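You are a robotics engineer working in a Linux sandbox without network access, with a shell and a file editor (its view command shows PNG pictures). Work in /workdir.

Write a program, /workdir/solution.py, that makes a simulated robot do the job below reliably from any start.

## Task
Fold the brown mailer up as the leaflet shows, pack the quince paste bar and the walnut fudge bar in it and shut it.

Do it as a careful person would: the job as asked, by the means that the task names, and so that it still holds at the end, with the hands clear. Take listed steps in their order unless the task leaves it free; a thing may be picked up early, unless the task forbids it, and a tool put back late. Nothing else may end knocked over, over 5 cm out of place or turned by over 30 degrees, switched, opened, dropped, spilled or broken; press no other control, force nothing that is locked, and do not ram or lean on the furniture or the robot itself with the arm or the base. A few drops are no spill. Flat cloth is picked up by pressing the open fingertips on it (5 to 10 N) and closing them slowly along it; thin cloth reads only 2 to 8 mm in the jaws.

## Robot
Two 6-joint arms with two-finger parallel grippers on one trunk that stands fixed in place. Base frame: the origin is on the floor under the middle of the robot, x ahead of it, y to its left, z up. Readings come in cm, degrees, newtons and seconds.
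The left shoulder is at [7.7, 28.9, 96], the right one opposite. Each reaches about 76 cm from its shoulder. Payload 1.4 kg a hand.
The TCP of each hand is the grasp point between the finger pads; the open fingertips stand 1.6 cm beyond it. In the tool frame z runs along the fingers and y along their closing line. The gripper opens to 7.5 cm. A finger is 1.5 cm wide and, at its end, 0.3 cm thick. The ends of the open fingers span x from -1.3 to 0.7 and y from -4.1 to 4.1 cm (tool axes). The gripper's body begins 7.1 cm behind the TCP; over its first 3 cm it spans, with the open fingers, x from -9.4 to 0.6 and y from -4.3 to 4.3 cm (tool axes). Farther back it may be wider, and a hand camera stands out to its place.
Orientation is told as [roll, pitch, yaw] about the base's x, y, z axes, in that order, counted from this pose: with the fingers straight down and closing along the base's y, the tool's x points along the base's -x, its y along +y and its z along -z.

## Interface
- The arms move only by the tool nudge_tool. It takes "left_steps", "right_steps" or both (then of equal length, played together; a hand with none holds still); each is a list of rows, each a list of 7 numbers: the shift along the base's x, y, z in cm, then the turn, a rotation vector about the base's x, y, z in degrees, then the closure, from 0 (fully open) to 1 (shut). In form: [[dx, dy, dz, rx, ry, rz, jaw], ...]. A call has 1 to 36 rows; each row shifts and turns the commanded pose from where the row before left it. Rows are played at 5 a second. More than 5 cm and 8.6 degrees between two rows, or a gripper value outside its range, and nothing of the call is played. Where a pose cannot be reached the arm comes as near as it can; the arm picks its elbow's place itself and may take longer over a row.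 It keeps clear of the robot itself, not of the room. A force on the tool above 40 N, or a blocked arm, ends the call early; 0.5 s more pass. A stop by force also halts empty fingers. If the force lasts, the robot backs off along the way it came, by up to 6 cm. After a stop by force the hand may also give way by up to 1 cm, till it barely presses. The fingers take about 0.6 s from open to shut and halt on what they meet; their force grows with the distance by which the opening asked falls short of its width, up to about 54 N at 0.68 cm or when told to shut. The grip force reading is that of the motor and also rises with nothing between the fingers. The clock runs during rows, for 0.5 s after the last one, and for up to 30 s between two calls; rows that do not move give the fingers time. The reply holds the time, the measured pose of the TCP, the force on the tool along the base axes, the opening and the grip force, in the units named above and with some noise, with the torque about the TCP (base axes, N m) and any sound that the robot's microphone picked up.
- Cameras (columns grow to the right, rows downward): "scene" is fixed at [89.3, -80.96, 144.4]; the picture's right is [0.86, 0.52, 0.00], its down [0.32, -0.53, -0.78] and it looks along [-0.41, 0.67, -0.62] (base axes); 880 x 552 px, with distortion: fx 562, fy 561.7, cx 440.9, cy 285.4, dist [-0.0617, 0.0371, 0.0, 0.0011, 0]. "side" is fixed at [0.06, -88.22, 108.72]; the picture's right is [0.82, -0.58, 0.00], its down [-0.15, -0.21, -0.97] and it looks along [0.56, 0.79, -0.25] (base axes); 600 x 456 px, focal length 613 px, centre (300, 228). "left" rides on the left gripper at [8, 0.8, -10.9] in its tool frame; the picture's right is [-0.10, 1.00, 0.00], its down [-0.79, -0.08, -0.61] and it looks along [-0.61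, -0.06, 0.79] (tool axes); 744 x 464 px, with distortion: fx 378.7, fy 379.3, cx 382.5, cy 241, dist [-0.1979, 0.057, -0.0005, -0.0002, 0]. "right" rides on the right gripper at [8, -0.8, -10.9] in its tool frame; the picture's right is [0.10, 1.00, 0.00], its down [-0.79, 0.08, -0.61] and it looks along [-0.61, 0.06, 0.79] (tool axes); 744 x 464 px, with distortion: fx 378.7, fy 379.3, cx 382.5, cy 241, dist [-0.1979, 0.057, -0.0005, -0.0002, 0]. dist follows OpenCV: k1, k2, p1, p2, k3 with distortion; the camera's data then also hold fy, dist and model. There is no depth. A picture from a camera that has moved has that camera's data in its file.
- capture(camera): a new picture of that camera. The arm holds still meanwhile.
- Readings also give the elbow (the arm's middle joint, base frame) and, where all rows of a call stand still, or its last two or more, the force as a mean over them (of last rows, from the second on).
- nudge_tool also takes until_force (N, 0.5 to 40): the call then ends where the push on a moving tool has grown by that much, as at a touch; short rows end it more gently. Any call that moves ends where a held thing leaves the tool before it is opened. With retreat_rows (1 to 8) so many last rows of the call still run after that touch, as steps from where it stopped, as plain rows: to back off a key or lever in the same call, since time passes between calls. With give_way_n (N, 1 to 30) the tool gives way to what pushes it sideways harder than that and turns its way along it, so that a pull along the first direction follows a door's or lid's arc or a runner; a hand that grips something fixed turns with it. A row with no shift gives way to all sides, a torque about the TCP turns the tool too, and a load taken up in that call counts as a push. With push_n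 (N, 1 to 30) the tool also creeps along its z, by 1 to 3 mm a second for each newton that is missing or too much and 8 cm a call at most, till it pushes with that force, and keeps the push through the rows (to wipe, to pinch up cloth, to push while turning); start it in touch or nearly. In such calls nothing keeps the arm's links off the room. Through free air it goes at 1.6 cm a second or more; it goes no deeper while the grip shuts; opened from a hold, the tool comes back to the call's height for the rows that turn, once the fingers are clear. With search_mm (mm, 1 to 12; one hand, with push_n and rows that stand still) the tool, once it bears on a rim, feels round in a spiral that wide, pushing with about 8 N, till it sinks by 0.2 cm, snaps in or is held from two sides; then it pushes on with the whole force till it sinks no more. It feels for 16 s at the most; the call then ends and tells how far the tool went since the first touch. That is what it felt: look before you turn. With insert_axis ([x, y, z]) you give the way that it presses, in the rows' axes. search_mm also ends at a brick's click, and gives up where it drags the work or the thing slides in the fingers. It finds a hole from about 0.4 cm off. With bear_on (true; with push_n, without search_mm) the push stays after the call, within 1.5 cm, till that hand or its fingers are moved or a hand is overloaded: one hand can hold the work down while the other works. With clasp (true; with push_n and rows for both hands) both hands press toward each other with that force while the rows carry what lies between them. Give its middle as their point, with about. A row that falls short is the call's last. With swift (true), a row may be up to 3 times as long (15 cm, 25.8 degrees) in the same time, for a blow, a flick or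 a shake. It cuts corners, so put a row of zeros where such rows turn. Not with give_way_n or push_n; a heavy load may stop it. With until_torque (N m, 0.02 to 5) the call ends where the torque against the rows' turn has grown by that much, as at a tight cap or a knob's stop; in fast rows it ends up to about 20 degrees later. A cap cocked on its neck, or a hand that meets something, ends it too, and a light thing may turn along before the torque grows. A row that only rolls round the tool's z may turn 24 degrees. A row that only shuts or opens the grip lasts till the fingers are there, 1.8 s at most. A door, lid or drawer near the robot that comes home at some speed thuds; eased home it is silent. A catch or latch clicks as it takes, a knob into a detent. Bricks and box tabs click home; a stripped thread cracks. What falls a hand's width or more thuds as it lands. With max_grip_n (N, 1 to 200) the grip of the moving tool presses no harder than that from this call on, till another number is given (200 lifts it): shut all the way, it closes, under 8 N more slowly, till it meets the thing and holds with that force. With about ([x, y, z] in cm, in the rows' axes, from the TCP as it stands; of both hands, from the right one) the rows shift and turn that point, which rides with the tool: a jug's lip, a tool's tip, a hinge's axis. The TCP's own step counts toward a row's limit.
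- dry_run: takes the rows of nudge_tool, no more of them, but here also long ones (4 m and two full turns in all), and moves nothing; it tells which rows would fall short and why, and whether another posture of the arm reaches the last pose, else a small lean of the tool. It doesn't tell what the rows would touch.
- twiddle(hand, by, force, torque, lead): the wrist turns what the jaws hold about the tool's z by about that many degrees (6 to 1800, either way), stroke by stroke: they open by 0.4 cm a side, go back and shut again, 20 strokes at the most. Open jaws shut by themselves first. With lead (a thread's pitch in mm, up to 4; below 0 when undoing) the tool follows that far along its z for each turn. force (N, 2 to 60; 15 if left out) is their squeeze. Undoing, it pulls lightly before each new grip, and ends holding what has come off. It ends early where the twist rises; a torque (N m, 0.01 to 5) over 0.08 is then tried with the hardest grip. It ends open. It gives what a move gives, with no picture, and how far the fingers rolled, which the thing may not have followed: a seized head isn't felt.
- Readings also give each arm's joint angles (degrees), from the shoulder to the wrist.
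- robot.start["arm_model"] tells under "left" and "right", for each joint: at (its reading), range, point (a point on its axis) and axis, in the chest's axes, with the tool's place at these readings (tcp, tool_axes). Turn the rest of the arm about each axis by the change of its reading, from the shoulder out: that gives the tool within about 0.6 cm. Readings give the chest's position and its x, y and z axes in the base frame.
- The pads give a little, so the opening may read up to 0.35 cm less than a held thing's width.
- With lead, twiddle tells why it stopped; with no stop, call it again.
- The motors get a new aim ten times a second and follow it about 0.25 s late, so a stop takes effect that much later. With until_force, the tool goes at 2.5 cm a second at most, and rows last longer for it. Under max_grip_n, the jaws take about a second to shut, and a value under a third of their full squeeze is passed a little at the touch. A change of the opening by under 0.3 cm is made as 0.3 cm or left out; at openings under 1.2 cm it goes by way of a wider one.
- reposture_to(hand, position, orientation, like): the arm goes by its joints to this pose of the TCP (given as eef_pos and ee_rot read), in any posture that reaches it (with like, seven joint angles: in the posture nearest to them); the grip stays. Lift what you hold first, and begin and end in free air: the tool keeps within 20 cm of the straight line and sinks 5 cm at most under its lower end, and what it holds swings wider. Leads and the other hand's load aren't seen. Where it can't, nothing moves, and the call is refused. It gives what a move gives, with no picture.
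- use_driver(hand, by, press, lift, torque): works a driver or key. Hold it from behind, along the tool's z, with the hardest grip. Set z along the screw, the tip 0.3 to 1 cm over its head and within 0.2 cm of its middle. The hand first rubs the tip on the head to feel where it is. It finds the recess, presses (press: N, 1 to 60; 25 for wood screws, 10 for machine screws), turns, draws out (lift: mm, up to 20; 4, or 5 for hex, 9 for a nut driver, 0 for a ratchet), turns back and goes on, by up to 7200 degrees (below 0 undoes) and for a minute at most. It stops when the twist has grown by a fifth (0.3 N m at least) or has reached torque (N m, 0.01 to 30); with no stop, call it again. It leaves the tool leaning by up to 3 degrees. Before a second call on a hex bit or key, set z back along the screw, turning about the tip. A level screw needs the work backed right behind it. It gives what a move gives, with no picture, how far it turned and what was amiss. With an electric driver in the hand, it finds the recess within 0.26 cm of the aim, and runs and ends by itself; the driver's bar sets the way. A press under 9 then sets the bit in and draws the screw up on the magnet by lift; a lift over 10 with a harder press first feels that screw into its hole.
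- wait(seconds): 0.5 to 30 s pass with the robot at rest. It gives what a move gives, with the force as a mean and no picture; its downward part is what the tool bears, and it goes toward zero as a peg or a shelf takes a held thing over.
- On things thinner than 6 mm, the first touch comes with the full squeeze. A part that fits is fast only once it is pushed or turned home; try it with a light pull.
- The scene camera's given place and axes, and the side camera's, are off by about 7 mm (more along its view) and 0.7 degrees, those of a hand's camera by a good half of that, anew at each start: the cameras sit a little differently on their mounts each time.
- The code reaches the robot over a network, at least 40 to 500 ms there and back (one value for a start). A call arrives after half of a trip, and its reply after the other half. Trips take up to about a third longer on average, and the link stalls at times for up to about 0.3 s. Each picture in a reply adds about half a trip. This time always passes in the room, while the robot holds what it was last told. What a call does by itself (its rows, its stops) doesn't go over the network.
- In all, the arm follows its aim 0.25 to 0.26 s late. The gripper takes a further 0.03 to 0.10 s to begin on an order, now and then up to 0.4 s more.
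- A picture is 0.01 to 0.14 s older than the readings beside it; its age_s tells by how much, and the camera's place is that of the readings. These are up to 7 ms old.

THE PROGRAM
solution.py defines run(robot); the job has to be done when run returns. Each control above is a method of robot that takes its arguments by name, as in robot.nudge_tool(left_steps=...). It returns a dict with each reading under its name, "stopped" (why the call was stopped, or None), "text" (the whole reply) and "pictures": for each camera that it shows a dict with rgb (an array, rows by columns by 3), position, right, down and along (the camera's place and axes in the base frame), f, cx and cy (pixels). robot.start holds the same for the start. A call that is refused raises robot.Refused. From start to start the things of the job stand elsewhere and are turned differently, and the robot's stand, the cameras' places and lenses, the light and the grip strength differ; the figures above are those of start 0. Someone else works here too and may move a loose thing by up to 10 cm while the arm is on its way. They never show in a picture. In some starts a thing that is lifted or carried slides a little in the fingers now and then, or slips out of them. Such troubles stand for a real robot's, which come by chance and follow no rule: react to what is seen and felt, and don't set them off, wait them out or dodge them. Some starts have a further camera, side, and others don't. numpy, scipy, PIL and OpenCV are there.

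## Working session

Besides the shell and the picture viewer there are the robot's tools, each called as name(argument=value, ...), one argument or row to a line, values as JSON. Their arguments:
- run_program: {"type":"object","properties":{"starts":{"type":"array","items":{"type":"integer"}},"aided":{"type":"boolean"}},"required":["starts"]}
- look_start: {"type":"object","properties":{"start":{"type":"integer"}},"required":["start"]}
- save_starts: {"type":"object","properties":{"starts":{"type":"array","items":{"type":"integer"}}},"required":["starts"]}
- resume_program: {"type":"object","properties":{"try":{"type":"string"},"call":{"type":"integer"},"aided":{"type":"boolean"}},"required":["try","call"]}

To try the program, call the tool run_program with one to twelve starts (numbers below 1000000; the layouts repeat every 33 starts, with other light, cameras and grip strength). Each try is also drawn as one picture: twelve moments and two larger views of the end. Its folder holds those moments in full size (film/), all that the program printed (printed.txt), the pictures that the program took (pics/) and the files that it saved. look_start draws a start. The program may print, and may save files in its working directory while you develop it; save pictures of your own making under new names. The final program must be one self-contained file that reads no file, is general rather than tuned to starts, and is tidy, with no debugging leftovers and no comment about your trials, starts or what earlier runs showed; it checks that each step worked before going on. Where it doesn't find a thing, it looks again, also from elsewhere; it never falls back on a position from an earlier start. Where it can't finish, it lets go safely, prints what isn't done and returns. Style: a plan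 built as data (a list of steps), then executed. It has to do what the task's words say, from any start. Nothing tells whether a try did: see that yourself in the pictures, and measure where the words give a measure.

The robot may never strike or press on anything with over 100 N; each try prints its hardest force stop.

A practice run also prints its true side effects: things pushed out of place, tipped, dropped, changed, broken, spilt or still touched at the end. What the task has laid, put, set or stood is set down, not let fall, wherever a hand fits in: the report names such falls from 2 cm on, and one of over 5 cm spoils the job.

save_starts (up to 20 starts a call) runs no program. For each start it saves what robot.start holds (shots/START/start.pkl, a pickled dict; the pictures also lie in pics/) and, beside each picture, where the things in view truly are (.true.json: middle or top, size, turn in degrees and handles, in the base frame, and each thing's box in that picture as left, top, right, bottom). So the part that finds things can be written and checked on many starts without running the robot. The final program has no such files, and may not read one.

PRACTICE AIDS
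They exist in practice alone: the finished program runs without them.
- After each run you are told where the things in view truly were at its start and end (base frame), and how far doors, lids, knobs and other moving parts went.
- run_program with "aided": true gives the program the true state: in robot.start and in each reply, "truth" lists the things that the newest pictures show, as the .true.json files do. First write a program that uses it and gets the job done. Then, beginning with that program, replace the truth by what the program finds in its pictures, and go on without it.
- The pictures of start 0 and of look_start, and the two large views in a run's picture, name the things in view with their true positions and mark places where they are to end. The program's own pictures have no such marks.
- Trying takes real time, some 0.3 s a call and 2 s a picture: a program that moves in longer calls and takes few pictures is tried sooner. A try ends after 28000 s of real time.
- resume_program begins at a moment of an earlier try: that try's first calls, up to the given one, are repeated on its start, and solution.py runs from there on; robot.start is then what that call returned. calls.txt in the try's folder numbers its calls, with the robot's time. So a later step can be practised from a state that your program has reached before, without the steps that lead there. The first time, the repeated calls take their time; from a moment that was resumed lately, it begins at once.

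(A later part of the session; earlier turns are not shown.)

run_program(
  starts=[196,185,175,184,183,164,165,166,167,169,178,189],
  aided=true,
)

```text
start 196: the program ran to its end; ended at 1253 s after 539 calls; force stops 0; side effects: none; picture: runs/091_start196/film.png
truly, at the start (base frame, cm): brown mailer middle [47.2, -16.6, 74.1], turned 15.0 degrees; quince paste bar middle [63.0, 20.1, 74.9], turned 48.0 degrees; brown mailer inside top [47.1, -16.3, 74.3], turned 15.0 degrees; walnut fudge bar middle [40.5, -32.8, 74.8], turned -169.0 degrees; brown mailer left wall top middle [31.9, -20.7, 74.1], turned to -0.0 degrees (shut 90.0, open 0.0); brown mailer left inner wall middle [28.7, -21.5, 74.1], turned to -0.0 degrees (shut 90.0, open 0.0); brown mailer left outer wall middle [35.2, -19.8, 74.1], turned to -0.0 degrees (shut 90.0, open 0.0); brown mailer left front ear middle [38.2, -27.9, 74.1], turned to -0.0 degrees (shut 90.0, open 0.0); brown mailer left back ear middle [33.9, -11.3, 74.1], turned to 0.0 degrees (shut 90.0, open 0.0); brown mailer front wall middle [49.4, -25.0, 74.1], turned to 0.0 degrees (shut 90.0, open 0.0); brown mailer back wall middle [44.9, -8.2, 74.1], turned to -0.0 degrees (shut 90.0, open 0.0); brown mailer left lid wing middle [32.6, -2.6, 74.1], turned to 0.0 degrees (shut 90.0, open 0.0); brown mailer lid middle [42.7, 0.0, 74.1], turned to -0.0 degrees (shut 90.0, open 0.0); brown mailer right front ear middle [60.5, -22.0, 74.1], turned to -0.0 degrees (shut 90.0, open 0.0); brown mailer right outer wall middle [59.1, -13.5, 74.1], turned to -0.0 degrees (shut 90.0, open 0.0); brown mailer right back ear middle [56.1, -5.4, 74.1], turned to 0.0 degrees (shut 90.0, open 0.0)
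truly, at the end (base frame, cm): brown mailer middle [39.9, 0.3, 74.1], turned -93.0 degrees; quince paste bar middle [40.7, 0.4, 75.2], turned -92.0 degrees; brown mailer inside top [40.3, 0.3, 74.3], turned -93.0 degrees; walnut fudge bar middle [40.2, 0.6, 77.0], turned -91.0 degrees; brown mailer right wall top middle [39.4, -8.7, 80.2], turned to 92.9 degrees (shut 90.0, open 0.0); brown mailer left wall top middle [40.3, 9.3, 80.2], turned to 93.7 degrees (shut 90.0, open 0.0); brown mailer right front ear middle [36.3, -8.5, 77.1], turned to 89.5 degrees (shut 90.0, open 0.0); brown mailer right outer wall middle [39.4, -9.0, 77.2], turned to 89.6 degrees (shut 90.0, open 0.0); brown mailer left front ear middle [37.1, 9.5, 77.1], turned to 89.5 degrees (shut 90.0, open 0.0); brown mailer right lid wing middle [39.6, -7.9, 77.8], turned to 89.0 degrees (shut 90.0, open 0.0); brown mailer right inner wall middle [39.5, -8.3, 77.2], turned to 86.5 degrees (shut 90.0, open 0.0); brown mailer left outer wall middle [40.3, 9.7, 77.2], turned to 89.6 degrees (shut 90.0, open 0.0); brown mailer left lid wing middle [40.4, 8.5, 77.8], turned to 89.0 degrees (shut 90.0, open 0.0); brown mailer left inner wall middle [40.3, 8.9, 77.2], turned to 85.6 degrees (shut 90.0, open 0.0); brown mailer right back ear middle [42.5, -8.8, 77.0], turned to 89.5 degrees (shut 90.0, open 0.0); brown mailer left back ear middle [43.4, 9.2, 77.0], turned to 89.5 degrees (shut 90.0, open 0.0)
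truly, parts that move: brown mailer left wall top turns from 90 (shut) to 0 (open) degrees: -0 at the start, -0 to 99.5 on the way, 93.7 at the end; brown mailer left inner wall turns from 90 (shut) to 0 (open) degrees: -0 at the start, -0 to 109.1 on the way, 85.6 at the end; brown mailer left outer wall turns from 90 (shut) to 0 (open) degrees: -0 at the start, -0 to 90.4 on the way, 89.6 at the end; brown mailer left front ear turns from 90 (shut) to 0 (open) degrees: -0 at the start, -11.9 to 149.3 on the way, 89.5 at the end; brown mailer left back ear turns from 90 (shut) to 0 (open) degrees: 0 at the start, -49.7 to 153.5 on the way, 89.5 at the end; brown mailer front wall turns from 90 (shut) to 0 (open) degrees: 0 at the start, 0 to 142.1 on the way, 89.3 at the end; brown mailer back wall turns from 90 (shut) to 0 (open) degrees: -0 at the start, -0 to 153.6 on the way, 90.9 at the end; brown mailer left lid wing turns from 90 (shut) to 0 (open) degrees: 0 at the start, 0 to 148.7 on the way, 89 at the end
The mailer is folded, packed and shut.
END 18.2 call 539 t1251 cpu35 pics 117 M(39.9,0.3,74.1 y-93 t0) err(-0.8 -0.2 -0.0) Ltop=90/94 Lin=90/86 Rtop=90/93 Rin=90/86
tries 7.2 18.2

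start 185: the program ran to its end; ended at 1068 s after 528 calls; force stops 0; side effects: none; picture: runs/091_start185/film.png
truly, at the start (base frame, cm): brown mailer middle [44.4, -11.8, 74.1], turned -80.0 degrees; quince paste bar middle [57.6, 23.2, 74.9], turned -168.0 degrees; brown mailer inside top [44.8, -11.7, 74.3], turned -80.0 degrees; walnut fudge bar middle [43.7, -44.4, 74.8], turned 152.0 degrees; brown mailer right front ear middle [38.1, -24.6, 74.1], turned to -0.0 degrees (shut 90.0, open 0.0); brown mailer right wall top middle [47.2, -27.3, 74.1], turned to 0.0 degrees (shut 90.0, open 0.0); brown mailer right outer wall middle [46.6, -24.0, 74.1], turned to -0.0 degrees (shut 90.0, open 0.0); brown mailer right inner wall middle [47.8, -30.6, 74.1], turned to 0.0 degrees (shut 90.0, open 0.0); brown mailer front wall middle [35.9, -13.3, 74.1], turned to 0.0 degrees (shut 90.0, open 0.0); brown mailer right back ear middle [54.9, -21.5, 74.1], turned to 0.0 degrees (shut 90.0, open 0.0); brown mailer back wall middle [53.0, -10.2, 74.1], turned to -0.0 degrees (shut 90.0, open 0.0); brown mailer left front ear middle [33.9, -2.0, 74.1], turned to -0.0 degrees (shut 90.0, open 0.0); brown mailer right lid wing middle [63.3, -18.9, 74.1], turned to 0.0 degrees (shut 90.0, open 0.0); brown mailer left outer wall middle [42.2, 0.4, 74.1], turned to -0.0 degrees (shut 90.0, open 0.0); brown mailer lid middle [61.4, -8.7, 74.1], turned to -0.0 degrees (shut 90.0, open 0.0); brown mailer left wall top middle [41.6, 3.8, 74.1], turned to 0.0 degrees (shut 90.0, open 0.0)
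truly, at the end (base frame, cm): brown mailer middle [40.4, -0.8, 74.1], turned -88.0 degrees; quince paste bar middle [41.1, -0.8, 75.2], turned 91.0 degrees; brown mailer inside top [40.8, -0.7, 74.3], turned -88.0 degrees; walnut fudge bar middle [40.6, -1.5, 77.0], turned -88.0 degrees; brown mailer left wall top middle [40.0, 8.3, 80.2], turned to 93.2 degrees (shut 90.0, open 0.0); brown mailer right wall top middle [40.7, -9.8, 80.2], turned to 92.9 degrees (shut 90.0, open 0.0); brown mailer left front ear middle [36.8, 8.1, 77.1], turned to 89.5 degrees (shut 90.0, open 0.0); brown mailer right front ear middle [37.5, -9.9, 77.1], turned to 89.5 degrees (shut 90.0, open 0.0); brown mailer left outer wall middle [40.0, 8.6, 77.2], turned to 89.6 degrees (shut 90.0, open 0.0); brown mailer left lid wing middle [40.1, 7.5, 77.8], turned to 89.0 degrees (shut 90.0, open 0.0); brown mailer left inner wall middle [40.0, 7.9, 77.2], turned to 86.2 degrees (shut 90.0, open 0.0); brown mailer right outer wall middle [40.7, -10.1, 77.2], turned to 89.6 degrees (shut 90.0, open 0.0); brown mailer right lid wing middle [40.7, -9.0, 77.8], turned to 89.0 degrees (shut 90.0, open 0.0); brown mailer right inner wall middle [40.7, -9.4, 77.2], turned to 86.4 degrees (shut 90.0, open 0.0); brown mailer left back ear middle [43.1, 8.4, 77.0], turned to 89.5 degrees (shut 90.0, open 0.0); brown mailer right back ear middle [43.8, -9.6, 77.0], turned to 89.5 degrees (shut 90.0, open 0.0)
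truly, parts that move: brown mailer right front ear turns from 90 (shut) to 0 (open) degrees: -0 at the start, -26.3 to 154 on the way, 89.5 at the end; brown mailer right wall top turns from 90 (shut) to 0 (open) degrees: 0 at the start, 0 to 98.6 on the way, 92.9 at the end; brown mailer right outer wall turns from 90 (shut) to 0 (open) degrees: -0 at the start, -0 to 90.4 on the way, 89.6 at the end; brown mailer right inner wall turns from 90 (shut) to 0 (open) degrees: 0 at the start, 0 to 110.1 on the way, 86.4 at the end; brown mailer front wall turns from 90 (shut) to 0 (open) degrees: 0 at the start, 0 to 147.6 on the way, 89.2 at the end; brown mailer right back ear turns from 90 (shut) to 0 (open) degrees: 0 at the start, -17.7 to 148.4 on the way, 89.5 at the end; brown mailer back wall turns from 90 (shut) to 0 (open) degrees: -0 at the start, -0 to 144.1 on the way, 91.2 at the end; brown mailer left front ear turns from 90 (shut) to 0 (open) degrees: -0 at the start, -26.3 to 153.6 on the way, 89.5 at the end
lay the blank crosswise: the right hand has strayed from its way
The mailer is folded, packed and shut.
END 18.1 call 528 t1067 cpu33 pics 115 M(40.4,-0.8,74.1 y-88 t0) err(-0.4 0.8 0.3) Ltop=90/93 Lin=90/86 Rtop=89/93 Rin=90/86
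tries 3.2 3.3 7.2

start 175: the program ran to its end; ended at 1062 s after 534 calls; force stops 0; side effects: none; picture: runs/091_start175/film.png
truly, at the start (base frame, cm): brown mailer middle [40.8, 0.0, 74.1], turned -73.0 degrees; quince paste bar middle [38.3, 33.8, 74.9], turned 62.0 degrees; brown mailer inside top [41.2, 0.1, 74.3], turned -73.0 degrees; walnut fudge bar middle [66.5, -21.2, 74.8], turned -69.0 degrees; brown mailer left inner wall middle [35.1, 18.2, 74.1], turned to 0.0 degrees (shut 90.0, open 0.0); brown mailer left wall top middle [36.1, 15.1, 74.1], turned to 0.0 degrees (shut 90.0, open 0.0); brown mailer left front ear middle [29.2, 8.4, 74.1], turned to -0.0 degrees (shut 90.0, open 0.0); brown mailer left outer wall middle [37.1, 11.8, 74.1], turned to -0.0 degrees (shut 90.0, open 0.0); brown mailer left back ear middle [45.5, 13.5, 74.1], turned to 0.0 degrees (shut 90.0, open 0.0); brown mailer front wall middle [32.5, -2.6, 74.1], turned to 0.0 degrees (shut 90.0, open 0.0); neck gasket middle [37.6, -66.0, 74.3], turned -90.0 degrees; brown mailer back wall middle [49.1, 2.6, 74.1], turned to -0.0 degrees (shut 90.0, open 0.0); brown mailer left lid wing middle [54.2, 15.2, 74.1], turned to 0.0 degrees (shut 90.0, open 0.0); brown mailer lid middle [57.2, 5.2, 74.1], turned to -0.0 degrees (shut 90.0, open 0.0); riser tube middle [57.6, -66.0, 83.6], turned -90.0 degrees; brown mailer right front ear middle [36.1, -13.5, 74.1], turned to -0.0 degrees (shut 90.0, open 0.0)
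truly, at the end (base frame, cm): brown mailer middle [40.3, -0.4, 74.1], turned -88.0 degrees; quince paste bar middle [40.7, 0.2, 75.2], turned -89.0 degrees; brown mailer inside top [40.7, -0.3, 74.3], turned -88.0 degrees; walnut fudge bar middle [40.2, -0.8, 77.0], turned 92.0 degrees; brown mailer left wall top middle [40.0, 8.7, 80.2], turned to 93.7 degrees (shut 90.0, open 0.0); brown mailer right wall top middle [40.6, -9.4, 80.2], turned to 93.0 degrees (shut 90.0, open 0.0); brown mailer left front ear middle [36.8, 8.5, 77.1], turned to 89.5 degrees (shut 90.0, open 0.0); brown mailer right front ear middle [37.4, -9.5, 77.1], turned to 89.5 degrees (shut 90.0, open 0.0); brown mailer left outer wall middle [40.0, 9.0, 77.2], turned to 89.6 degrees (shut 90.0, open 0.0); brown mailer left lid wing middle [40.1, 7.9, 77.8], turned to 89.5 degrees (shut 90.0, open 0.0); brown mailer left inner wall middle [40.0, 8.3, 77.2], turned to 85.6 degrees (shut 90.0, open 0.0); brown mailer right outer wall middle [40.6, -9.7, 77.2], turned to 89.6 degrees (shut 90.0, open 0.0); brown mailer right lid wing middle [40.6, -8.6, 77.8], turned to 89.0 degrees (shut 90.0, open 0.0); brown mailer right inner wall middle [40.6, -9.0, 77.2], turned to 86.3 degrees (shut 90.0, open 0.0); brown mailer right back ear middle [43.7, -9.3, 77.0], turned to 89.5 degrees (shut 90.0, open 0.0); brown mailer lid middle [40.3, -0.4, 80.0], turned to 91.2 degrees (shut 90.0, open 0.0)
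truly, parts that move: brown mailer left inner wall turns from 90 (shut) to 0 (open) degrees: 0 at the start, 0 to 106.1 on the way, 85.6 at the end; brown mailer left wall top turns from 90 (shut) to 0 (open) degrees: 0 at the start, -0.1 to 99.6 on the way, 93.7 at the end; brown mailer left front ear turns from 90 (shut) to 0 (open) degrees: -0 at the start, -16.1 to 156.4 on the way, 89.5 at the end; brown mailer left outer wall turns from 90 (shut) to 0 (open) degrees: -0 at the start, -0 to 90.4 on the way, 89.6 at the end; brown mailer left back ear turns from 90 (shut) to 0 (open) degrees: 0 at the start, -27.8 to 151.8 on the way, 89.5 at the end; brown mailer front wall turns from 90 (shut) to 0 (open) degrees: 0 at the start, 0 to 143.8 on the way, 89.2 at the end; brown mailer back wall turns from 90 (shut) to 0 (open) degrees: -0 at the start, -0 to 148.2 on the way, 91.2 at the end; brown mailer left lid wing turns from 90 (shut) to 0 (open) degrees: 0 at the start, 0 to 152.2 on the way, 89.5 at the end
clear the walnut fudge bar out of the way: the walnut fudge bar had to be drawn nearer first
lay the blank crosswise: the right hand has strayed from its way
The mailer is folded, packed and shut.
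END 18.1 call 534 t1062 cpu33 pics 114 M(40.3,-0.4,74.1 y-88 t0) err(-0.3 -0.1 -0.6) Ltop=90/94 Lin=90/86 Rtop=89/93 Rin=90/86
tries 2.2 3.2 7.2

start 184: the program ran to its end; ended at 1154 s after 548 calls; force stops 0; side effects: none; picture: runs/091_start184/film.png
truly, at the start (base frame, cm): brown mailer middle [47.5, -9.0, 74.1], turned -59.0 degrees; quince paste bar middle [59.9, 19.4, 74.9], turned -102.0 degrees; brown mailer inside top [47.9, -8.7, 74.3], turned -59.0 degrees; walnut fudge bar middle [52.1, -47.0, 74.8], turned 1.0 degrees; neck gasket middle [42.6, -76.0, 74.3], turned -90.0 degrees; neck collar middle [42.6, -85.0, 74.4], turned -90.0 degrees; riser tube middle [62.6, -76.0, 83.6], turned -90.0 degrees; brown mailer left inner wall middle [37.6, 7.4, 74.1], turned to 0.0 degrees (shut 90.0, open 0.0); brown mailer right front ear middle [46.2, -23.2, 74.1], turned to -0.0 degrees (shut 90.0, open 0.0); draining block middle [62.6, -76.0, 75.9], turned -90.0 degrees
truly, at the end (base frame, cm): brown mailer middle [38.0, -0.4, 74.1], turned -93.0 degrees; quince paste bar middle [38.5, -0.8, 75.2], turned 86.0 degrees; brown mailer inside top [38.4, -0.4, 74.3], turned -93.0 degrees; walnut fudge bar middle [38.0, -0.6, 77.0], turned 88.0 degrees; brown mailer right wall top middle [37.6, -9.4, 80.2], turned to 92.9 degrees (shut 90.0, open 0.0); brown mailer left wall top middle [38.4, 8.6, 80.2], turned to 92.9 degrees (shut 90.0, open 0.0); brown mailer right front ear middle [34.4, -9.2, 77.1], turned to 89.5 degrees (shut 90.0, open 0.0); brown mailer left front ear middle [35.2, 8.8, 77.1], turned to 89.5 degrees (shut 90.0, open 0.0); brown mailer right outer wall middle [37.6, -9.7, 77.2], turned to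 89.6 degrees (shut 90.0, open 0.0); brown mailer right lid wing middle [37.7, -8.6, 77.8], turned to 89.0 degrees (shut 90.0, open 0.0); brown mailer right inner wall middle [37.6, -9.0, 77.2], turned to 86.4 degrees (shut 90.0, open 0.0); brown mailer left outer wall middle [38.4, 9.0, 77.2], turned to 89.6 degrees (shut 90.0, open 0.0); brown mailer left lid wing middle [38.5, 7.8, 77.8], turned to 89.3 degrees (shut 90.0, open 0.0); brown mailer left inner wall middle [38.4, 8.2, 77.2], turned to 86.4 degrees (shut 90.0, open 0.0); brown mailer left back ear middle [41.5, 8.5, 77.0], turned to 89.5 degrees (shut 90.0, open 0.0); brown mailer lid middle [38.1, -0.4, 80.0], turned to 91.5 degrees (shut 90.0, open 0.0)
truly, parts that move: brown mailer left inner wall turns from 90 (shut) to 0 (open) degrees: 0 at the start, -0.1 to 106.2 on the way, 86.4 at the end; brown mailer right front ear turns from 90 (shut) to 0 (open) degrees: -0 at the start, -21.9 to 155.5 on the way, 89.5 at the end; brown mailer front wall turns from 90 (shut) to 0 (open) degrees: 0 at the start, 0 to 146.1 on the way, 89.3 at the end; brown mailer left front ear turns from 90 (shut) to 0 (open) degrees: -0 at the start, -21.9 to 156.2 on the way, 89.5 at the end; brown mailer left wall top turns from 90 (shut) to 0 (open) degrees: 0 at the start, -1.4 to 99.5 on the way, 92.9 at the end; brown mailer right outer wall turns from 90 (shut) to 0 (open) degrees: -0 at the start, -0 to 90.4 on the way, 89.6 at the end; brown mailer right wall top turns from 90 (shut) to 0 (open) degrees: 0 at the start, -1.5 to 98.9 on the way, 92.9 at the end; brown mailer left outer wall turns from 90 (shut) to 0 (open) degrees: -0 at the start, -0.2 to 90.4 on the way, 89.6 at the end
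clear the quince paste bar out of the way: the quince paste bar had to be drawn nearer first
lay the blank crosswise: the right hand has strayed from its way
The mailer is folded, packed and shut.
END 18.1 call 548 t1153 cpu34 pics 118 M(38.0,-0.4,74.1 y-93 t0) err(0.4 0.1 -0.3) lid=85/92 Ltop=90/93 Lin=90/86 Rtop=89/93 Rin=90/86
tries 1.2 3.2 3.3 7.2

start 183: the program ran to its end; ended at 1036 s after 529 calls; force stops 0; side effects: none; picture: runs/091_start183/film.png
truly, at the start (base frame, cm): brown mailer middle [39.4, 13.3, 74.1], turned -140.0 degrees; quince paste bar middle [38.1, 36.1, 74.9], turned -143.0 degrees; brown mailer inside top [39.7, 13.0, 74.3], turned -140.0 degrees; walnut fudge bar middle [40.4, -25.3, 74.8], turned 44.0 degrees; brown mailer right inner wall middle [24.7, 1.1, 74.1], turned to 0.0 degrees (shut 90.0, open 0.0); brown mailer right wall top middle [27.3, 3.2, 74.1], turned to 0.0 degrees (shut 90.0, open 0.0); brown mailer front wall middle [33.9, 20.0, 74.1], turned to 0.0 degrees (shut 90.0, open 0.0); brown mailer right back ear middle [36.1, -0.6, 74.1], turned to 0.0 degrees (shut 90.0, open 0.0); brown mailer right outer wall middle [29.9, 5.4, 74.1], turned to -0.0 degrees (shut 90.0, open 0.0); brown mailer left front ear middle [42.8, 27.2, 74.1], turned to -0.0 degrees (shut 90.0, open 0.0); brown mailer right lid wing middle [42.5, -6.7, 74.1], turned to 0.0 degrees (shut 90.0, open 0.0); brown mailer right front ear middle [25.1, 12.5, 74.1], turned to -0.0 degrees (shut 90.0, open 0.0); brown mailer left outer wall middle [49.0, 21.2, 74.1], turned to -0.0 degrees (shut 90.0, open 0.0); brown mailer back wall middle [45.0, 6.6, 74.1], turned to -0.0 degrees (shut 90.0, open 0.0); brown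 mailer left wall top middle [51.6, 23.4, 74.1], turned to 0.0 degrees (shut 90.0, open 0.0); brown mailer lid middle [50.5, 0.0, 74.1], turned to -0.0 degrees (shut 90.0, open 0.0)
truly, at the end (base frame, cm): brown mailer middle [38.3, 0.5, 74.1], turned -88.0 degrees; quince paste bar middle [38.9, 0.5, 75.2], turned 90.0 degrees; brown mailer inside top [38.7, 0.5, 74.3], turned -88.0 degrees; walnut fudge bar middle [37.9, 0.9, 77.0], turned 91.0 degrees; brown mailer left wall top middle [38.0, 9.5, 80.2], turned to 93.0 degrees (shut 90.0, open 0.0); brown mailer right wall top middle [38.5, -8.5, 80.2], turned to 93.0 degrees (shut 90.0, open 0.0); brown mailer left front ear middle [34.8, 9.4, 77.1], turned to 89.5 degrees (shut 90.0, open 0.0); brown mailer right front ear middle [35.3, -8.6, 77.1], turned to 89.5 degrees (shut 90.0, open 0.0); brown mailer left outer wall middle [38.0, 9.8, 77.2], turned to 89.6 degrees (shut 90.0, open 0.0); brown mailer left lid wing middle [38.1, 8.7, 77.8], turned to 90.2 degrees (shut 90.0, open 0.0); brown mailer left inner wall middle [38.0, 9.1, 77.2], turned to 86.4 degrees (shut 90.0, open 0.0); brown mailer right outer wall middle [38.5, -8.9, 77.2], turned to 89.6 degrees (shut 90.0, open 0.0); brown mailer right lid wing middle [38.6, -7.7, 77.8], turned to 89.0 degrees (shut 90.0, open 0.0); brown mailer right inner wall middle [38.5, -8.1, 77.2], turned to 86.3 degrees (shut 90.0, open 0.0); brown mailer left back ear middle [41.1, 9.6, 77.0], turned to 89.5 degrees (shut 90.0, open 0.0); brown mailer right back ear middle [41.6, -8.4, 77.0], turned to 89.5 degrees (shut 90.0, open 0.0)
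truly, parts that move: brown mailer right inner wall turns from 90 (shut) to 0 (open) degrees: 0 at the start, 0 to 108.3 on the way, 86.3 at the end; brown mailer right wall top turns from 90 (shut) to 0 (open) degrees: 0 at the start, -1.5 to 97.8 on the way, 93 at the end; brown mailer front wall turns from 90 (shut) to 0 (open) degrees: 0 at the start, 0 to 146.2 on the way, 89.3 at the end; brown mailer right back ear turns from 90 (shut) to 0 (open) degrees: 0 at the start, -28 to 148.6 on the way, 89.5 at the end; brown mailer right outer wall turns from 90 (shut) to 0 (open) degrees: -0 at the start, -0 to 90.5 on the way, 89.6 at the end; brown mailer left front ear turns from 90 (shut) to 0 (open) degrees: -0 at the start, -22.5 to 151.1 on the way, 89.5 at the end; brown mailer right lid wing turns from 90 (shut) to 0 (open) degrees: 0 at the start, -1.7 to 150.9 on the way, 89 at the end; brown mailer right front ear turns from 90 (shut) to 0 (open) degrees: -0 at the start, -22.5 to 156.9 on the way, 89.5 at the end
lay the blank crosswise: the left hand has strayed from its way
The mailer is folded, packed and shut.
END 18.1 call 529 t1035 cpu33 pics 117 M(38.3,0.5,74.1 y-88 t0) err(0.4 0.2 -0.3) Ltop=90/93 Lin=90/86 Rtop=89/93 Rin=90/86 Rwing=84/89
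tries 3.2 7.2

start 164: the program ran to its end; ended at 1067 s after 513 calls; force stops 0; side effects: none; picture: runs/091_start164/film.png
truly, at the start (base frame, cm): brown mailer middle [40.1, -8.1, 74.1], turned -126.0 degrees; quince paste bar middle [44.4, 33.7, 74.9], turned -155.0 degrees; brown mailer inside top [40.4, -8.3, 74.3], turned -126.0 degrees; walnut fudge bar middle [43.7, -36.1, 74.8], turned -166.0 degrees; neck gasket middle [32.6, -71.0, 74.3], turned -90.0 degrees; riser tube middle [52.6, -71.0, 83.6], turned -90.0 degrees; level sleeve middle [52.6, -65.0, 77.5], turned -90.0 degrees; neck collar middle [32.6, -80.0, 74.4], turned -90.0 degrees; draining block middle [52.6, -71.0, 75.9], turned -90.0 degrees; gas charger middle [52.6, -76.5, 77.8], turned -90.0 degrees; brown mailer right inner wall middle [28.8, -23.5, 74.1], turned to 0.0 degrees (shut 90.0, open 0.0); brown mailer right lid wing middle [47.9, -26.8, 74.1], turned to 0.0 degrees (shut 90.0, open 0.0); brown mailer right back ear middle [40.2, -22.4, 74.1], turned to 0.0 degrees (shut 90.0, open 0.0); brown mailer right wall top middle [30.8, -20.8, 74.1], turned to 0.0 degrees (shut 90.0, open 0.0); brown mailer right outer wall middle [32.8, -18.1, 74.1], turned to -0.0 degrees (shut 90.0, open 0.0); siphon bottle middle [47.6, -93.0, 83.2], turned -90.0 degrees
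truly, at the end (base frame, cm): brown mailer middle [38.4, -0.1, 74.1], turned -92.0 degrees; quince paste bar middle [40.9, 16.0, 74.9], turned 90.0 degrees; brown mailer inside top [38.8, -0.1, 74.3], turned -92.0 degrees; walnut fudge bar middle [38.4, -0.4, 75.1], turned -90.0 degrees; brown mailer right wall top middle [38.1, -9.1, 80.2], turned to 92.9 degrees (shut 90.0, open 0.0); brown mailer left wall top middle [38.8, 8.9, 80.2], turned to 92.9 degrees (shut 90.0, open 0.0); brown mailer right front ear middle [35.0, -9.0, 77.1], turned to 89.5 degrees (shut 90.0, open 0.0); brown mailer left front ear middle [35.6, 9.0, 77.1], turned to 89.5 degrees (shut 90.0, open 0.0); brown mailer right outer wall middle [38.1, -9.5, 77.2], turned to 89.6 degrees (shut 90.0, open 0.0); brown mailer right lid wing middle [38.3, -8.3, 77.8], turned to 90.2 degrees (shut 90.0, open 0.0); brown mailer right inner wall middle [38.1, -8.7, 77.2], turned to 86.5 degrees (shut 90.0, open 0.0); brown mailer left outer wall middle [38.8, 9.2, 77.2], turned to 89.6 degrees (shut 90.0, open 0.0); brown mailer left lid wing middle [38.8, 8.1, 77.8], turned to 89.0 degrees (shut 90.0, open 0.0); brown mailer left inner wall middle [38.7, 8.5, 77.2], turned to 86.4 degrees (shut 90.0, open 0.0); brown mailer right back ear middle [41.2, -9.2, 77.0], turned to 89.5 degrees (shut 90.0, open 0.0); brown mailer left back ear middle [41.9, 8.8, 77.0], turned to 89.5 degrees (shut 90.0, open 0.0)
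truly, parts that move: brown mailer right inner wall turns from 90 (shut) to 0 (open) degrees: 0 at the start, 0 to 110 on the way, 86.5 at the end; brown mailer right lid wing turns from 90 (shut) to 0 (open) degrees: 0 at the start, 0 to 153.5 on the way, 90.2 at the end; brown mailer right back ear turns from 90 (shut) to 0 (open) degrees: 0 at the start, -33.6 to 149.8 on the way, 89.5 at the end; brown mailer right wall top turns from 90 (shut) to 0 (open) degrees: 0 at the start, -1.2 to 98.4 on the way, 92.9 at the end; brown mailer right outer wall turns from 90 (shut) to 0 (open) degrees: -0 at the start, -0 to 90.5 on the way, 89.6 at the end; brown mailer right front ear turns from 90 (shut) to 0 (open) degrees: -0 at the start, -19.9 to 156.7 on the way, 89.5 at the end; brown mailer back wall turns from 90 (shut) to 0 (open) degrees: -0 at the start, -0 to 149.6 on the way, 90.9 at the end; brown mailer left front ear turns from 90 (shut) to 0 (open) degrees: -0 at the start, -19.9 to 154.3 on the way, 89.5 at the end
The mailer is folded, packed and shut.
END 18.1 call 513 t1066 cpu32 pics 108 M(38.4,-0.1,74.1 y-92 t0) err(0.3 -0.3 -0.5) Ltop=90/93 Lin=90/86 Rtop=90/93 Rin=90/86
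tries 7.2

start 165: the program ran to its end; ended at 1116 s after 563 calls; force stops 0; side effects: none; picture: runs/091_start165/film.png
truly, at the start (base frame, cm): brown mailer middle [47.2, -0.8, 74.1], turned -54.0 degrees; quince paste bar middle [48.4, 34.0, 74.9], turned -13.0 degrees; brown mailer inside top [47.5, -0.6, 74.3], turned -54.0 degrees; walnut fudge bar middle [59.0, -49.2, 74.8], turned -31.0 degrees; neck gasket middle [42.6, -76.0, 74.3], turned -90.0 degrees; brown mailer left inner wall middle [36.0, 14.6, 74.1], turned to 0.0 degrees (shut 90.0, open 0.0); brown mailer left wall top middle [37.9, 11.9, 74.1], turned to 0.0 degrees (shut 90.0, open 0.0); brown mailer left lid wing middle [55.1, 17.8, 74.1], turned to 0.0 degrees (shut 90.0, open 0.0); brown mailer left back ear middle [47.4, 13.5, 74.1], turned to 0.0 degrees (shut 90.0, open 0.0)
truly, at the end (base frame, cm): brown mailer middle [37.1, -0.2, 74.1], turned -94.0 degrees; quince paste bar middle [39.8, 15.8, 74.9], turned -90.0 degrees; brown mailer inside top [37.5, -0.2, 74.3], turned -94.0 degrees; walnut fudge bar middle [37.3, -0.8, 75.1], turned 87.0 degrees; brown mailer right lid wing middle [38.7, -8.6, 85.1], turned to 88.4 degrees (shut 90.0, open 0.0); brown mailer left lid wing middle [39.7, 7.9, 85.1], turned to 87.9 degrees (shut 90.0, open 0.0); brown mailer tuck flap middle [37.6, -0.2, 92.0], turned to 51.4 degrees (shut 90.0, open 0.0); brown mailer right wall top middle [36.6, -9.2, 80.2], turned to 92.8 degrees (shut 90.0, open 0.0); brown mailer left wall top middle [37.7, 8.8, 80.2], turned to 92.7 degrees (shut 90.0, open 0.0); brown mailer right front ear middle [33.4, -9.0, 77.1], turned to 89.5 degrees (shut 90.0, open 0.0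); brown mailer right outer wall middle [36.6, -9.6, 77.2], turned to 89.6 degrees (shut 90.0, open 0.0); brown mailer left front ear middle [34.5, 9.0, 77.1], turned to 89.5 degrees (shut 90.0, open 0.0); brown mailer right inner wall middle [36.6, -8.8, 77.2], turned to 86.5 degrees (shut 90.0, open 0.0); brown mailer left outer wall middle [37.7, 9.1, 77.2], turned to 89.6 degrees (shut 90.0, open 0.0); brown mailer left inner wall middle [37.7, 8.4, 77.2], turned to 86.7 degrees (shut 90.0, open 0.0); brown mailer right back ear middle [39.7, -9.4, 77.0], turned to 89.5 degrees (shut 90.0, open 0.0)
truly, parts that move: brown mailer left inner wall turns from 90 (shut) to 0 (open) degrees: 0 at the start, 0 to 105.7 on the way, 86.7 at the end; brown mailer left wall top turns from 90 (shut) to 0 (open) degrees: 0 at the start, 0 to 99.4 on the way, 92.7 at the end; brown mailer left lid wing turns from 90 (shut) to 0 (open) degrees: 0 at the start, 0 to 150.2 on the way, 87.9 at the end; brown mailer left back ear turns from 90 (shut) to 0 (open) degrees: 0 at the start, -30 to 148.6 on the way, 89.5 at the end; brown mailer left outer wall turns from 90 (shut) to 0 (open) degrees: -0 at the start, -0 to 90.4 on the way, 89.6 at the end; brown mailer right front ear turns from 90 (shut) to 0 (open) degrees: -0 at the start, -28.6 to 153.1 on the way, 89.5 at the end; brown mailer front wall turns from 90 (shut) to 0 (open) degrees: 0 at the start, 0 to 148.7 on the way, 89.5 at the end; brown mailer left front ear turns from 90 (shut) to 0 (open) degrees: -0 at the start, -28.6 to 156.2 on the way, 89.5 at the end
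shut the lid: the mailer is not to be seen
shut the lid: the mailer is not to be seen
shut the lid: the mailer is not to be seen
Not done: shut the lid
END 18.3 call 563 t1115 cpu41 pics 132 M(37.1,-0.2,74.1 y-94 t0) err(0.0 -0.2 0.6) Ltop=90/93 Rtop=89/93 Rin=90/86 Rwing=80/88
tries 3.2 7.2 18.2 18.3

start 166: the program ran to its end; ended at 1017 s after 503 calls; force stops 0; side effects: none; picture: runs/091_start166/film.png
truly, at the start (base frame, cm): brown mailer middle [38.7, -9.2, 74.1], turned -118.0 degrees; quince paste bar middle [45.6, 25.8, 74.9], turned -127.0 degrees; brown mailer inside top [39.0, -9.4, 74.3], turned -118.0 degrees; walnut fudge bar middle [46.0, -40.2, 74.8], turned -36.0 degrees; brown mailer left front ear middle [36.5, 5.0, 74.1], turned to -0.0 degrees (shut 90.0, open 0.0); brown mailer front wall middle [31.0, -5.2, 74.1], turned to -0.0 degrees (shut 90.0, open 0.0); brown mailer left outer wall middle [44.5, 1.8, 74.1], turned to -0.0 degrees (shut 90.0, open 0.0); brown mailer left wall top middle [46.1, 4.8, 74.1], turned to 0.0 degrees (shut 90.0, open 0.0); brown mailer left inner wall middle [47.6, 7.7, 74.1], turned to 0.0 degrees (shut 90.0, open 0.0); neck gasket middle [27.6, -76.0, 74.3], turned -90.0 degrees; riser tube middle [47.6, -76.0, 83.6], turned -90.0 degrees; level sleeve middle [47.6, -70.0, 77.5], turned -90.0 degrees; brown mailer left back ear middle [51.6, -3.1, 74.1], turned to 0.0 degrees (shut 90.0, open 0.0); brown mailer right front ear middle [25.7, -15.4, 74.1], turned to -0.0 degrees (shut 90.0, open 0.0); brown mailer back wall middle [46.4, -13.3, 74.1], turned to -0.0 degrees (shut 90.0, open 0.0); draining block middle [47.6, -76.0, 75.9], turned -90.0 degrees
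truly, at the end (base frame, cm): brown mailer middle [39.9, -0.5, 74.1], turned -97.0 degrees; quince paste bar middle [40.8, -0.3, 75.2], turned 83.0 degrees; brown mailer inside top [40.3, -0.5, 74.3], turned -97.0 degrees; walnut fudge bar middle [39.8, -0.9, 77.0], turned 84.0 degrees; brown mailer right wall top middle [38.8, -9.5, 80.2], turned to 93.1 degrees (shut 90.0, open 0.0); brown mailer left wall top middle [41.0, 8.5, 80.2], turned to 93.1 degrees (shut 90.0, open 0.0); brown mailer right front ear middle [35.7, -9.1, 77.1], turned to 89.5 degrees (shut 90.0, open 0.0); brown mailer left front ear middle [37.8, 8.8, 77.1], turned to 89.5 degrees (shut 90.0, open 0.0); brown mailer right outer wall middle [38.8, -9.8, 77.2], turned to 89.6 degrees (shut 90.0, open 0.0); brown mailer right lid wing middle [39.0, -8.7, 77.8], turned to 89.0 degrees (shut 90.0, open 0.0); brown mailer right inner wall middle [38.9, -9.1, 77.2], turned to 86.3 degrees (shut 90.0, open 0.0); brown mailer left outer wall middle [41.0, 8.8, 77.2], turned to 89.6 degrees (shut 90.0, open 0.0); brown mailer left lid wing middle [41.0, 7.7, 77.8], turned to 89.3 degrees (shut 90.0, open 0.0); brown mailer left inner wall middle [40.9, 8.1, 77.2], turned to 86.2 degrees (shut 90.0, open 0.0); brown mailer right back ear middle [41.9, -9.8, 77.0], turned to 89.5 degrees (shut 90.0, open 0.0); brown mailer left back ear middle [44.0, 8.1, 77.0], turned to 89.5 degrees (shut 90.0, open 0.0)
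truly, parts that move: brown mailer left front ear turns from 90 (shut) to 0 (open) degrees: -0 at the start, -16.4 to 154.5 on the way, 89.5 at the end; brown mailer front wall turns from 90 (shut) to 0 (open) degrees: -0 at the start, -0 to 143.8 on the way, 89.3 at the end; brown mailer left outer wall turns from 90 (shut) to 0 (open) degrees: -0 at the start, -0 to 90.4 on the way, 89.6 at the end; brown mailer left wall top turns from 90 (shut) to 0 (open) degrees: 0 at the start, 0 to 99.6 on the way, 93.1 at the end; brown mailer left inner wall turns from 90 (shut) to 0 (open) degrees: 0 at the start, 0 to 104.6 on the way, 86.2 at the end; brown mailer left back ear turns from 90 (shut) to 0 (open) degrees: 0 at the start, -52.5 to 147.2 on the way, 89.5 at the end; brown mailer right front ear turns from 90 (shut) to 0 (open) degrees: -0 at the start, -16.4 to 153.5 on the way, 89.5 at the end; brown mailer back wall turns from 90 (shut) to 0 (open) degrees: -0 at the start, -0 to 155.1 on the way, 90.9 at the end
The mailer is folded, packed and shut.
END 18.1 call 503 t1016 cpu31 pics 105 M(39.9,-0.5,74.1 y-97 t0) err(0.3 -0.5 -0.1) Ltop=90/93 Lin=90/86 Rtop=90/93 Rin=90/86
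tries 7.2

start 167: the program ran to its end; ended at 1050 s after 520 calls; force stops 0; side effects: none; picture: runs/091_start167/film.png
truly, at the start (base frame, cm): brown mailer middle [45.4, -0.4, 74.1], turned -101.0 degrees; quince paste bar middle [44.0, 29.9, 74.9], turned -59.0 degrees; brown mailer inside top [45.8, -0.5, 74.3], turned -101.0 degrees; walnut fudge bar middle [50.7, -35.7, 74.8], turned -159.0 degrees; neck gasket middle [42.6, -71.0, 74.3], turned -90.0 degrees; brown mailer right inner wall middle [41.7, -19.2, 74.1], turned to 0.0 degrees (shut 90.0, open 0.0); brown mailer right wall top middle [42.3, -15.9, 74.1], turned to 0.0 degrees (shut 90.0, open 0.0); brown mailer left inner wall middle [49.1, 18.3, 74.1], turned to 0.0 degrees (shut 90.0, open 0.0); brown mailer left front ear middle [39.2, 12.5, 74.1], turned to -0.0 degrees (shut 90.0, open 0.0); neck collar middle [42.6, -80.0, 74.4], turned -90.0 degrees; brown mailer left wall top middle [48.4, 15.1, 74.1], turned to 0.0 degrees (shut 90.0, open 0.0)
truly, at the end (base frame, cm): brown mailer middle [39.3, 0.3, 74.1], turned -87.0 degrees; quince paste bar middle [39.9, 0.5, 75.2], turned -88.0 degrees; brown mailer inside top [39.7, 0.3, 74.3], turned -87.0 degrees; walnut fudge bar middle [39.3, 0.2, 77.0], turned -87.0 degrees; brown mailer left wall top middle [38.9, 9.3, 80.2], turned to 93.0 degrees (shut 90.0, open 0.0); brown mailer right wall top middle [39.8, -8.7, 80.2], turned to 92.8 degrees (shut 90.0, open 0.0); brown mailer left front ear middle [35.7, 9.1, 77.1], turned to 89.5 degrees (shut 90.0, open 0.0); brown mailer right front ear middle [36.6, -8.9, 77.1], turned to 89.5 degrees (shut 90.0, open 0.0); brown mailer left outer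 wall middle [38.8, 9.6, 77.2], turned to 89.6 degrees (shut 90.0, open 0.0); brown mailer left lid wing middle [39.0, 8.5, 77.8], turned to 89.0 degrees (shut 90.0, open 0.0); brown mailer right outer wall middle [39.8, -9.1, 77.2], turned to 89.6 degrees (shut 90.0, open 0.0); brown mailer left inner wall middle [38.9, 8.9, 77.2], turned to 86.4 degrees (shut 90.0, open 0.0); brown mailer right lid wing middle [39.8, -8.0, 77.8], turned to 89.0 degrees (shut 90.0, open 0.0); brown mailer right inner wall middle [39.8, -8.4, 77.2], turned to 86.5 degrees (shut 90.0, open 0.0); brown mailer left back ear middle [42.0, 9.4, 77.0], turned to 89.5 degrees (shut 90.0, open 0.0); brown mailer right back ear middle [42.9, -8.6, 77.0], turned to 89.5 degrees (shut 90.0, open 0.0)
truly, parts that move: brown mailer right inner wall turns from 90 (shut) to 0 (open) degrees: 0 at the start, 0 to 108 on the way, 86.5 at the end; brown mailer right wall top turns from 90 (shut) to 0 (open) degrees: 0 at the start, 0 to 97.6 on the way, 92.8 at the end; brown mailer left inner wall turns from 90 (shut) to 0 (open) degrees: 0 at the start, 0 to 109.3 on the way, 86.4 at the end; brown mailer left front ear turns from 90 (shut) to 0 (open) degrees: -0 at the start, -36.4 to 154.6 on the way, 89.5 at the end; brown mailer left wall top turns from 90 (shut) to 0 (open) degrees: 0 at the start, 0 to 99.4 on the way, 93 at the end; brown mailer right front ear turns from 90 (shut) to 0 (open) degrees: -0 at the start, -36.4 to 155.4 on the way, 89.5 at the end; brown mailer right outer wall turns from 90 (shut) to 0 (open) degrees: -0 at the start, -2.1 to 90.5 on the way, 89.6 at the end; brown mailer left outer wall turns from 90 (shut) to 0 (open) degrees: -0 at the start, -0.4 to 90.4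 on the way, 89.6 at the end
The mailer is folded, packed and shut.
END 18.1 call 520 t1049 cpu32 pics 111 M(39.3,0.3,74.1 y-87 t0) err(0.2 0.0 -0.4) Ltop=90/93 Lin=90/86 Rtop=89/93
tries 3.2 7.2

start 169: the program ran to its end; ended at 1086 s after 512 calls; force stops 0; side effects: none; picture: runs/091_start169/film.png
truly, at the start (base frame, cm): brown mailer middle [38.8, 6.0, 74.1], turned -145.0 degrees; quince paste bar middle [48.5, 38.1, 74.9], turned -104.0 degrees; brown mailer inside top [39.1, 5.7, 74.3], turned -145.0 degrees; walnut fudge bar middle [42.2, -31.3, 74.8], turned 7.0 degrees; brown mailer right inner wall middle [23.1, -4.8, 74.1], turned to 0.0 degrees (shut 90.0, open 0.0); brown mailer right wall top middle [25.9, -2.9, 74.1], turned to 0.0 degrees (shut 90.0, open 0.0); brown mailer right outer wall middle [28.6, -1.0, 74.1], turned to -0.0 degrees (shut 90.0, open 0.0); brown mailer right back ear middle [34.3, -7.5, 74.1], turned to 0.0 degrees (shut 90.0, open 0.0); brown mailer right front ear middle [24.5, 6.6, 74.1], turned to -0.0 degrees (shut 90.0, open 0.0); brown mailer right lid wing middle [40.1, -14.1, 74.1], turned to 0.0 degrees (shut 90.0, open 0.0); brown mailer back wall middle [43.8, -1.1, 74.1], turned to -0.0 degrees (shut 90.0, open 0.0); brown mailer front wall middle [33.9, 13.2, 74.1], turned to 0.0 degrees (shut 90.0, open 0.0); brown mailer lid middle [48.7, -8.1, 74.1], turned to -0.0 degrees (shut 90.0, open 0.0); brown mailer tuck flap middle [53.3, -14.9, 74.1], turned to -0.0 degrees (shut 90.0, open 0.0); brown mailer left back ear middle [53.2, 5.5, 74.1], turned to 0.0 degrees (shut 90.0, open 0.0); brown mailer left outer wall middle [49.0, 13.1, 74.1], turned to -0.0 degrees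 (shut 90.0, open 0.0)
truly, at the end (base frame, cm): brown mailer middle [40.4, 0.0, 74.1], turned -88.0 degrees; quince paste bar middle [40.6, 0.6, 75.2], turned 91.0 degrees; brown mailer inside top [40.8, 0.0, 74.3], turned -88.0 degrees; walnut fudge bar middle [40.3, -0.4, 77.0], turned 92.0 degrees; brown mailer left wall top middle [40.1, 9.0, 80.2], turned to 93.3 degrees (shut 90.0, open 0.0); brown mailer right wall top middle [40.7, -9.0, 80.2], turned to 92.8 degrees (shut 90.0, open 0.0); brown mailer left front ear middle [36.9, 8.9, 77.1], turned to 89.5 degrees (shut 90.0, open 0.0); brown mailer right front ear middle [37.6, -9.1, 77.1], turned to 89.5 degrees (shut 90.0, open 0.0); brown mailer left outer wall middle [40.1, 9.3, 77.2], turned to 89.6 degrees (shut 90.0, open 0.0); brown mailer left lid wing middle [40.2, 8.2, 77.8], turned to 89.3 degrees (shut 90.0, open 0.0); brown mailer left inner wall middle [40.1, 8.6, 77.2], turned to 86.0 degrees (shut 90.0, open 0.0); brown mailer right outer wall middle [40.7, -9.3, 77.2], turned to 89.6 degrees (shut 90.0, open 0.0); brown mailer right lid wing middle [40.8, -8.2, 77.8], turned to 89.0 degrees (shut 90.0, open 0.0); brown mailer right inner wall middle [40.7, -8.6, 77.2], turned to 86.5 degrees (shut 90.0, open 0.0); brown mailer left back ear middle [43.2, 9.1, 77.0], turned to 89.5 degrees (shut 90.0, open 0.0); brown mailer right back ear middle [43.8, -8.9, 77.0], turned to 89.5 degrees (shut 90.0, open 0.0)
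truly, parts that move: brown mailer right inner wall turns from 90 (shut) to 0 (open) degrees: 0 at the start, 0 to 109.8 on the way, 86.5 at the end; brown mailer right wall top turns from 90 (shut) to 0 (open) degrees: 0 at the start, -1.5 to 98.6 on the way, 92.8 at the end; brown mailer right outer wall turns from 90 (shut) to 0 (open) degrees: -0 at the start, -0 to 90.7 on the way, 89.6 at the end; brown mailer right back ear turns from 90 (shut) to 0 (open) degrees: 0 at the start, -28.3 to 149.8 on the way, 89.5 at the end; brown mailer right front ear turns from 90 (shut) to 0 (open) degrees: -0 at the start, -19.7 to 150.2 on the way, 89.5 at the end; brown mailer right lid wing turns from 90 (shut) to 0 (open) degrees: 0 at the start, -0.6 to 148.7 on the way, 89 at the end; brown mailer back wall turns from 90 (shut) to 0 (open) degrees: -0 at the start, -0 to 148.4 on the way, 90.9 at the end; brown mailer front wall turns from 90 (shut) to 0 (open) degrees: 0 at the start, 0 to 145.1 on the way, 89.3 at the end
The mailer is folded, packed and shut.
END 18.1 call 512 t1085 cpu32 pics 105 M(40.4,0.0,74.1 y-88 t0) err(-0.3 0.5 0.3) lid=84/92 Ltop=90/93 Lin=90/86 Rtop=90/93
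tries 7.2

start 178: the program ran to its end; ended at 1101 s after 546 calls; force stops 0; side effects: none; picture: runs/091_start178/film.png
truly, at the start (base frame, cm): brown mailer middle [31.6, -9.7, 74.1], turned -90.0 degrees; quince paste bar middle [41.9, 22.3, 74.9], turned 25.0 degrees; brown mailer inside top [32.0, -9.7, 74.3], turned -90.0 degrees; walnut fudge bar middle [41.9, -42.3, 74.8], turned -134.0 degrees; brown mailer left front ear middle [23.0, 1.8, 74.1], turned to -0.0 degrees (shut 90.0, open 0.0); brown mailer left wall top middle [31.5, 6.1, 74.1], turned to 0.0 degrees (shut 90.0, open 0.0); brown mailer left outer wall middle [31.5, 2.7, 74.1], turned to -0.0 degrees (shut 90.0, open 0.0); brown mailer left inner wall middle [31.5, 9.4, 74.1], turned to 0.0 degrees (shut 90.0, open 0.0); brown mailer left back ear middle [40.1, 1.8, 74.1], turned to 0.0 degrees (shut 90.0, open 0.0); brown mailer right wall top middle [31.6, -25.5, 74.1], turned to 0.0 degrees (shut 90.0, open 0.0); brown mailer right outer wall middle [31.6, -22.1, 74.1], turned to -0.0 degrees (shut 90.0, open 0.0); brown mailer right inner wall middle [31.6, -28.8, 74.1], turned to 0.0 degrees (shut 90.0, open 0.0); brown mailer front wall middle [22.9, -9.7, 74.1], turned to 0.0 degrees (shut 90.0, open 0.0); brown mailer right front ear middle [23.0, -21.2, 74.1], turned to -0.0 degrees (shut 90.0, open 0.0); brown mailer right back ear middle [40.1, -21.2, 74.1], turned to 0.0 degrees (shut 90.0, open 0.0); brown mailer back wall middle [40.3, -9.7, 74.1], turned to -0.0 degrees (shut 90.0, open 0.0)
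truly, at the end (base frame, cm): brown mailer middle [37.9, 0.1, 74.1], turned -88.0 degrees; quince paste bar middle [38.4, 0.2, 75.2], turned -89.0 degrees; brown mailer inside top [38.3, 0.1, 74.3], turned -88.0 degrees; walnut fudge bar middle [37.9, -0.1, 77.0], turned -88.0 degrees; brown mailer right wall top middle [38.1, -9.0, 80.2], turned to 92.9 degrees (shut 90.0, open 0.0); brown mailer left wall top middle [37.6, 9.1, 80.2], turned to 93.1 degrees (shut 90.0, open 0.0); brown mailer right front ear middle [35.0, -9.0, 77.1], turned to 89.5 degrees (shut 90.0, open 0.0); brown mailer left front ear middle [34.5, 9.0, 77.1], turned to 89.5 degrees (shut 90.0, open 0.0); brown mailer right outer wall middle [38.2, -9.3, 77.2], turned to 89.6 degrees (shut 90.0, open 0.0); brown mailer left outer wall middle [37.6, 9.4, 77.2], turned to 89.6 degrees (shut 90.0, open 0.0); brown mailer right lid wing middle [38.2, -8.2, 77.8], turned to 89.1 degrees (shut 90.0, open 0.0); brown mailer left lid wing middle [37.8, 8.3, 77.8], turned to 89.0 degrees (shut 90.0, open 0.0); brown mailer right inner wall middle [38.1, -8.6, 77.2], turned to 86.4 degrees (shut 90.0, open 0.0); brown mailer left inner wall middle [37.6, 8.7, 77.2], turned to 86.2 degrees (shut 90.0, open 0.0); brown mailer left back ear middle [40.7, 9.2, 77.0], turned to 89.5 degrees (shut 90.0, open 0.0); brown mailer right back ear middle [41.2, -8.9, 77.0], turned to 89.5 degrees (shut 90.0, open 0.0)
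truly, parts that move: brown mailer left front ear turns from 90 (shut) to 0 (open) degrees: -0 at the start, -19.9 to 160.6 on the way, 89.5 at the end; brown mailer left wall top turns from 90 (shut) to 0 (open) degrees: 0 at the start, -1.1 to 99.4 on the way, 93.1 at the end; brown mailer left outer wall turns from 90 (shut) to 0 (open) degrees: -0 at the start, -0.1 to 90.4 on the way, 89.6 at the end; brown mailer left inner wall turns from 90 (shut) to 0 (open) degrees: 0 at the start, -0.1 to 109.5 on the way, 86.2 at the end; brown mailer left back ear turns from 90 (shut) to 0 (open) degrees: 0 at the start, -32.8 to 151.4 on the way, 89.5 at the end; brown mailer right wall top turns from 90 (shut) to 0 (open) degrees: 0 at the start, -1.1 to 98 on the way, 92.9 at the end; brown mailer right outer wall turns from 90 (shut) to 0 (open) degrees: -0 at the start, -0 to 90.5 on the way, 89.6 at the end; brown mailer right inner wall turns from 90 (shut) to 0 (open) degrees: 0 at the start, 0 to 107.7 on the way, 86.4 at the end
pack the quince paste bar: the quince paste bar is not in the jaws
The mailer is folded, packed and shut.
END 18.1 call 546 t1100 cpu35 pics 122 M(37.9,0.1,74.1 y-88 t0) err(0.7 -0.1 -0.9) Ltop=90/93 Lin=90/86 Rtop=89/93 Rin=90/86 Rwing=84/89
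tries 3.2 7.2 12.2

start 189: the program ran to its end; ended at 1081 s after 539 calls; force stops 0; side effects: none; picture: runs/091_start189/film.png
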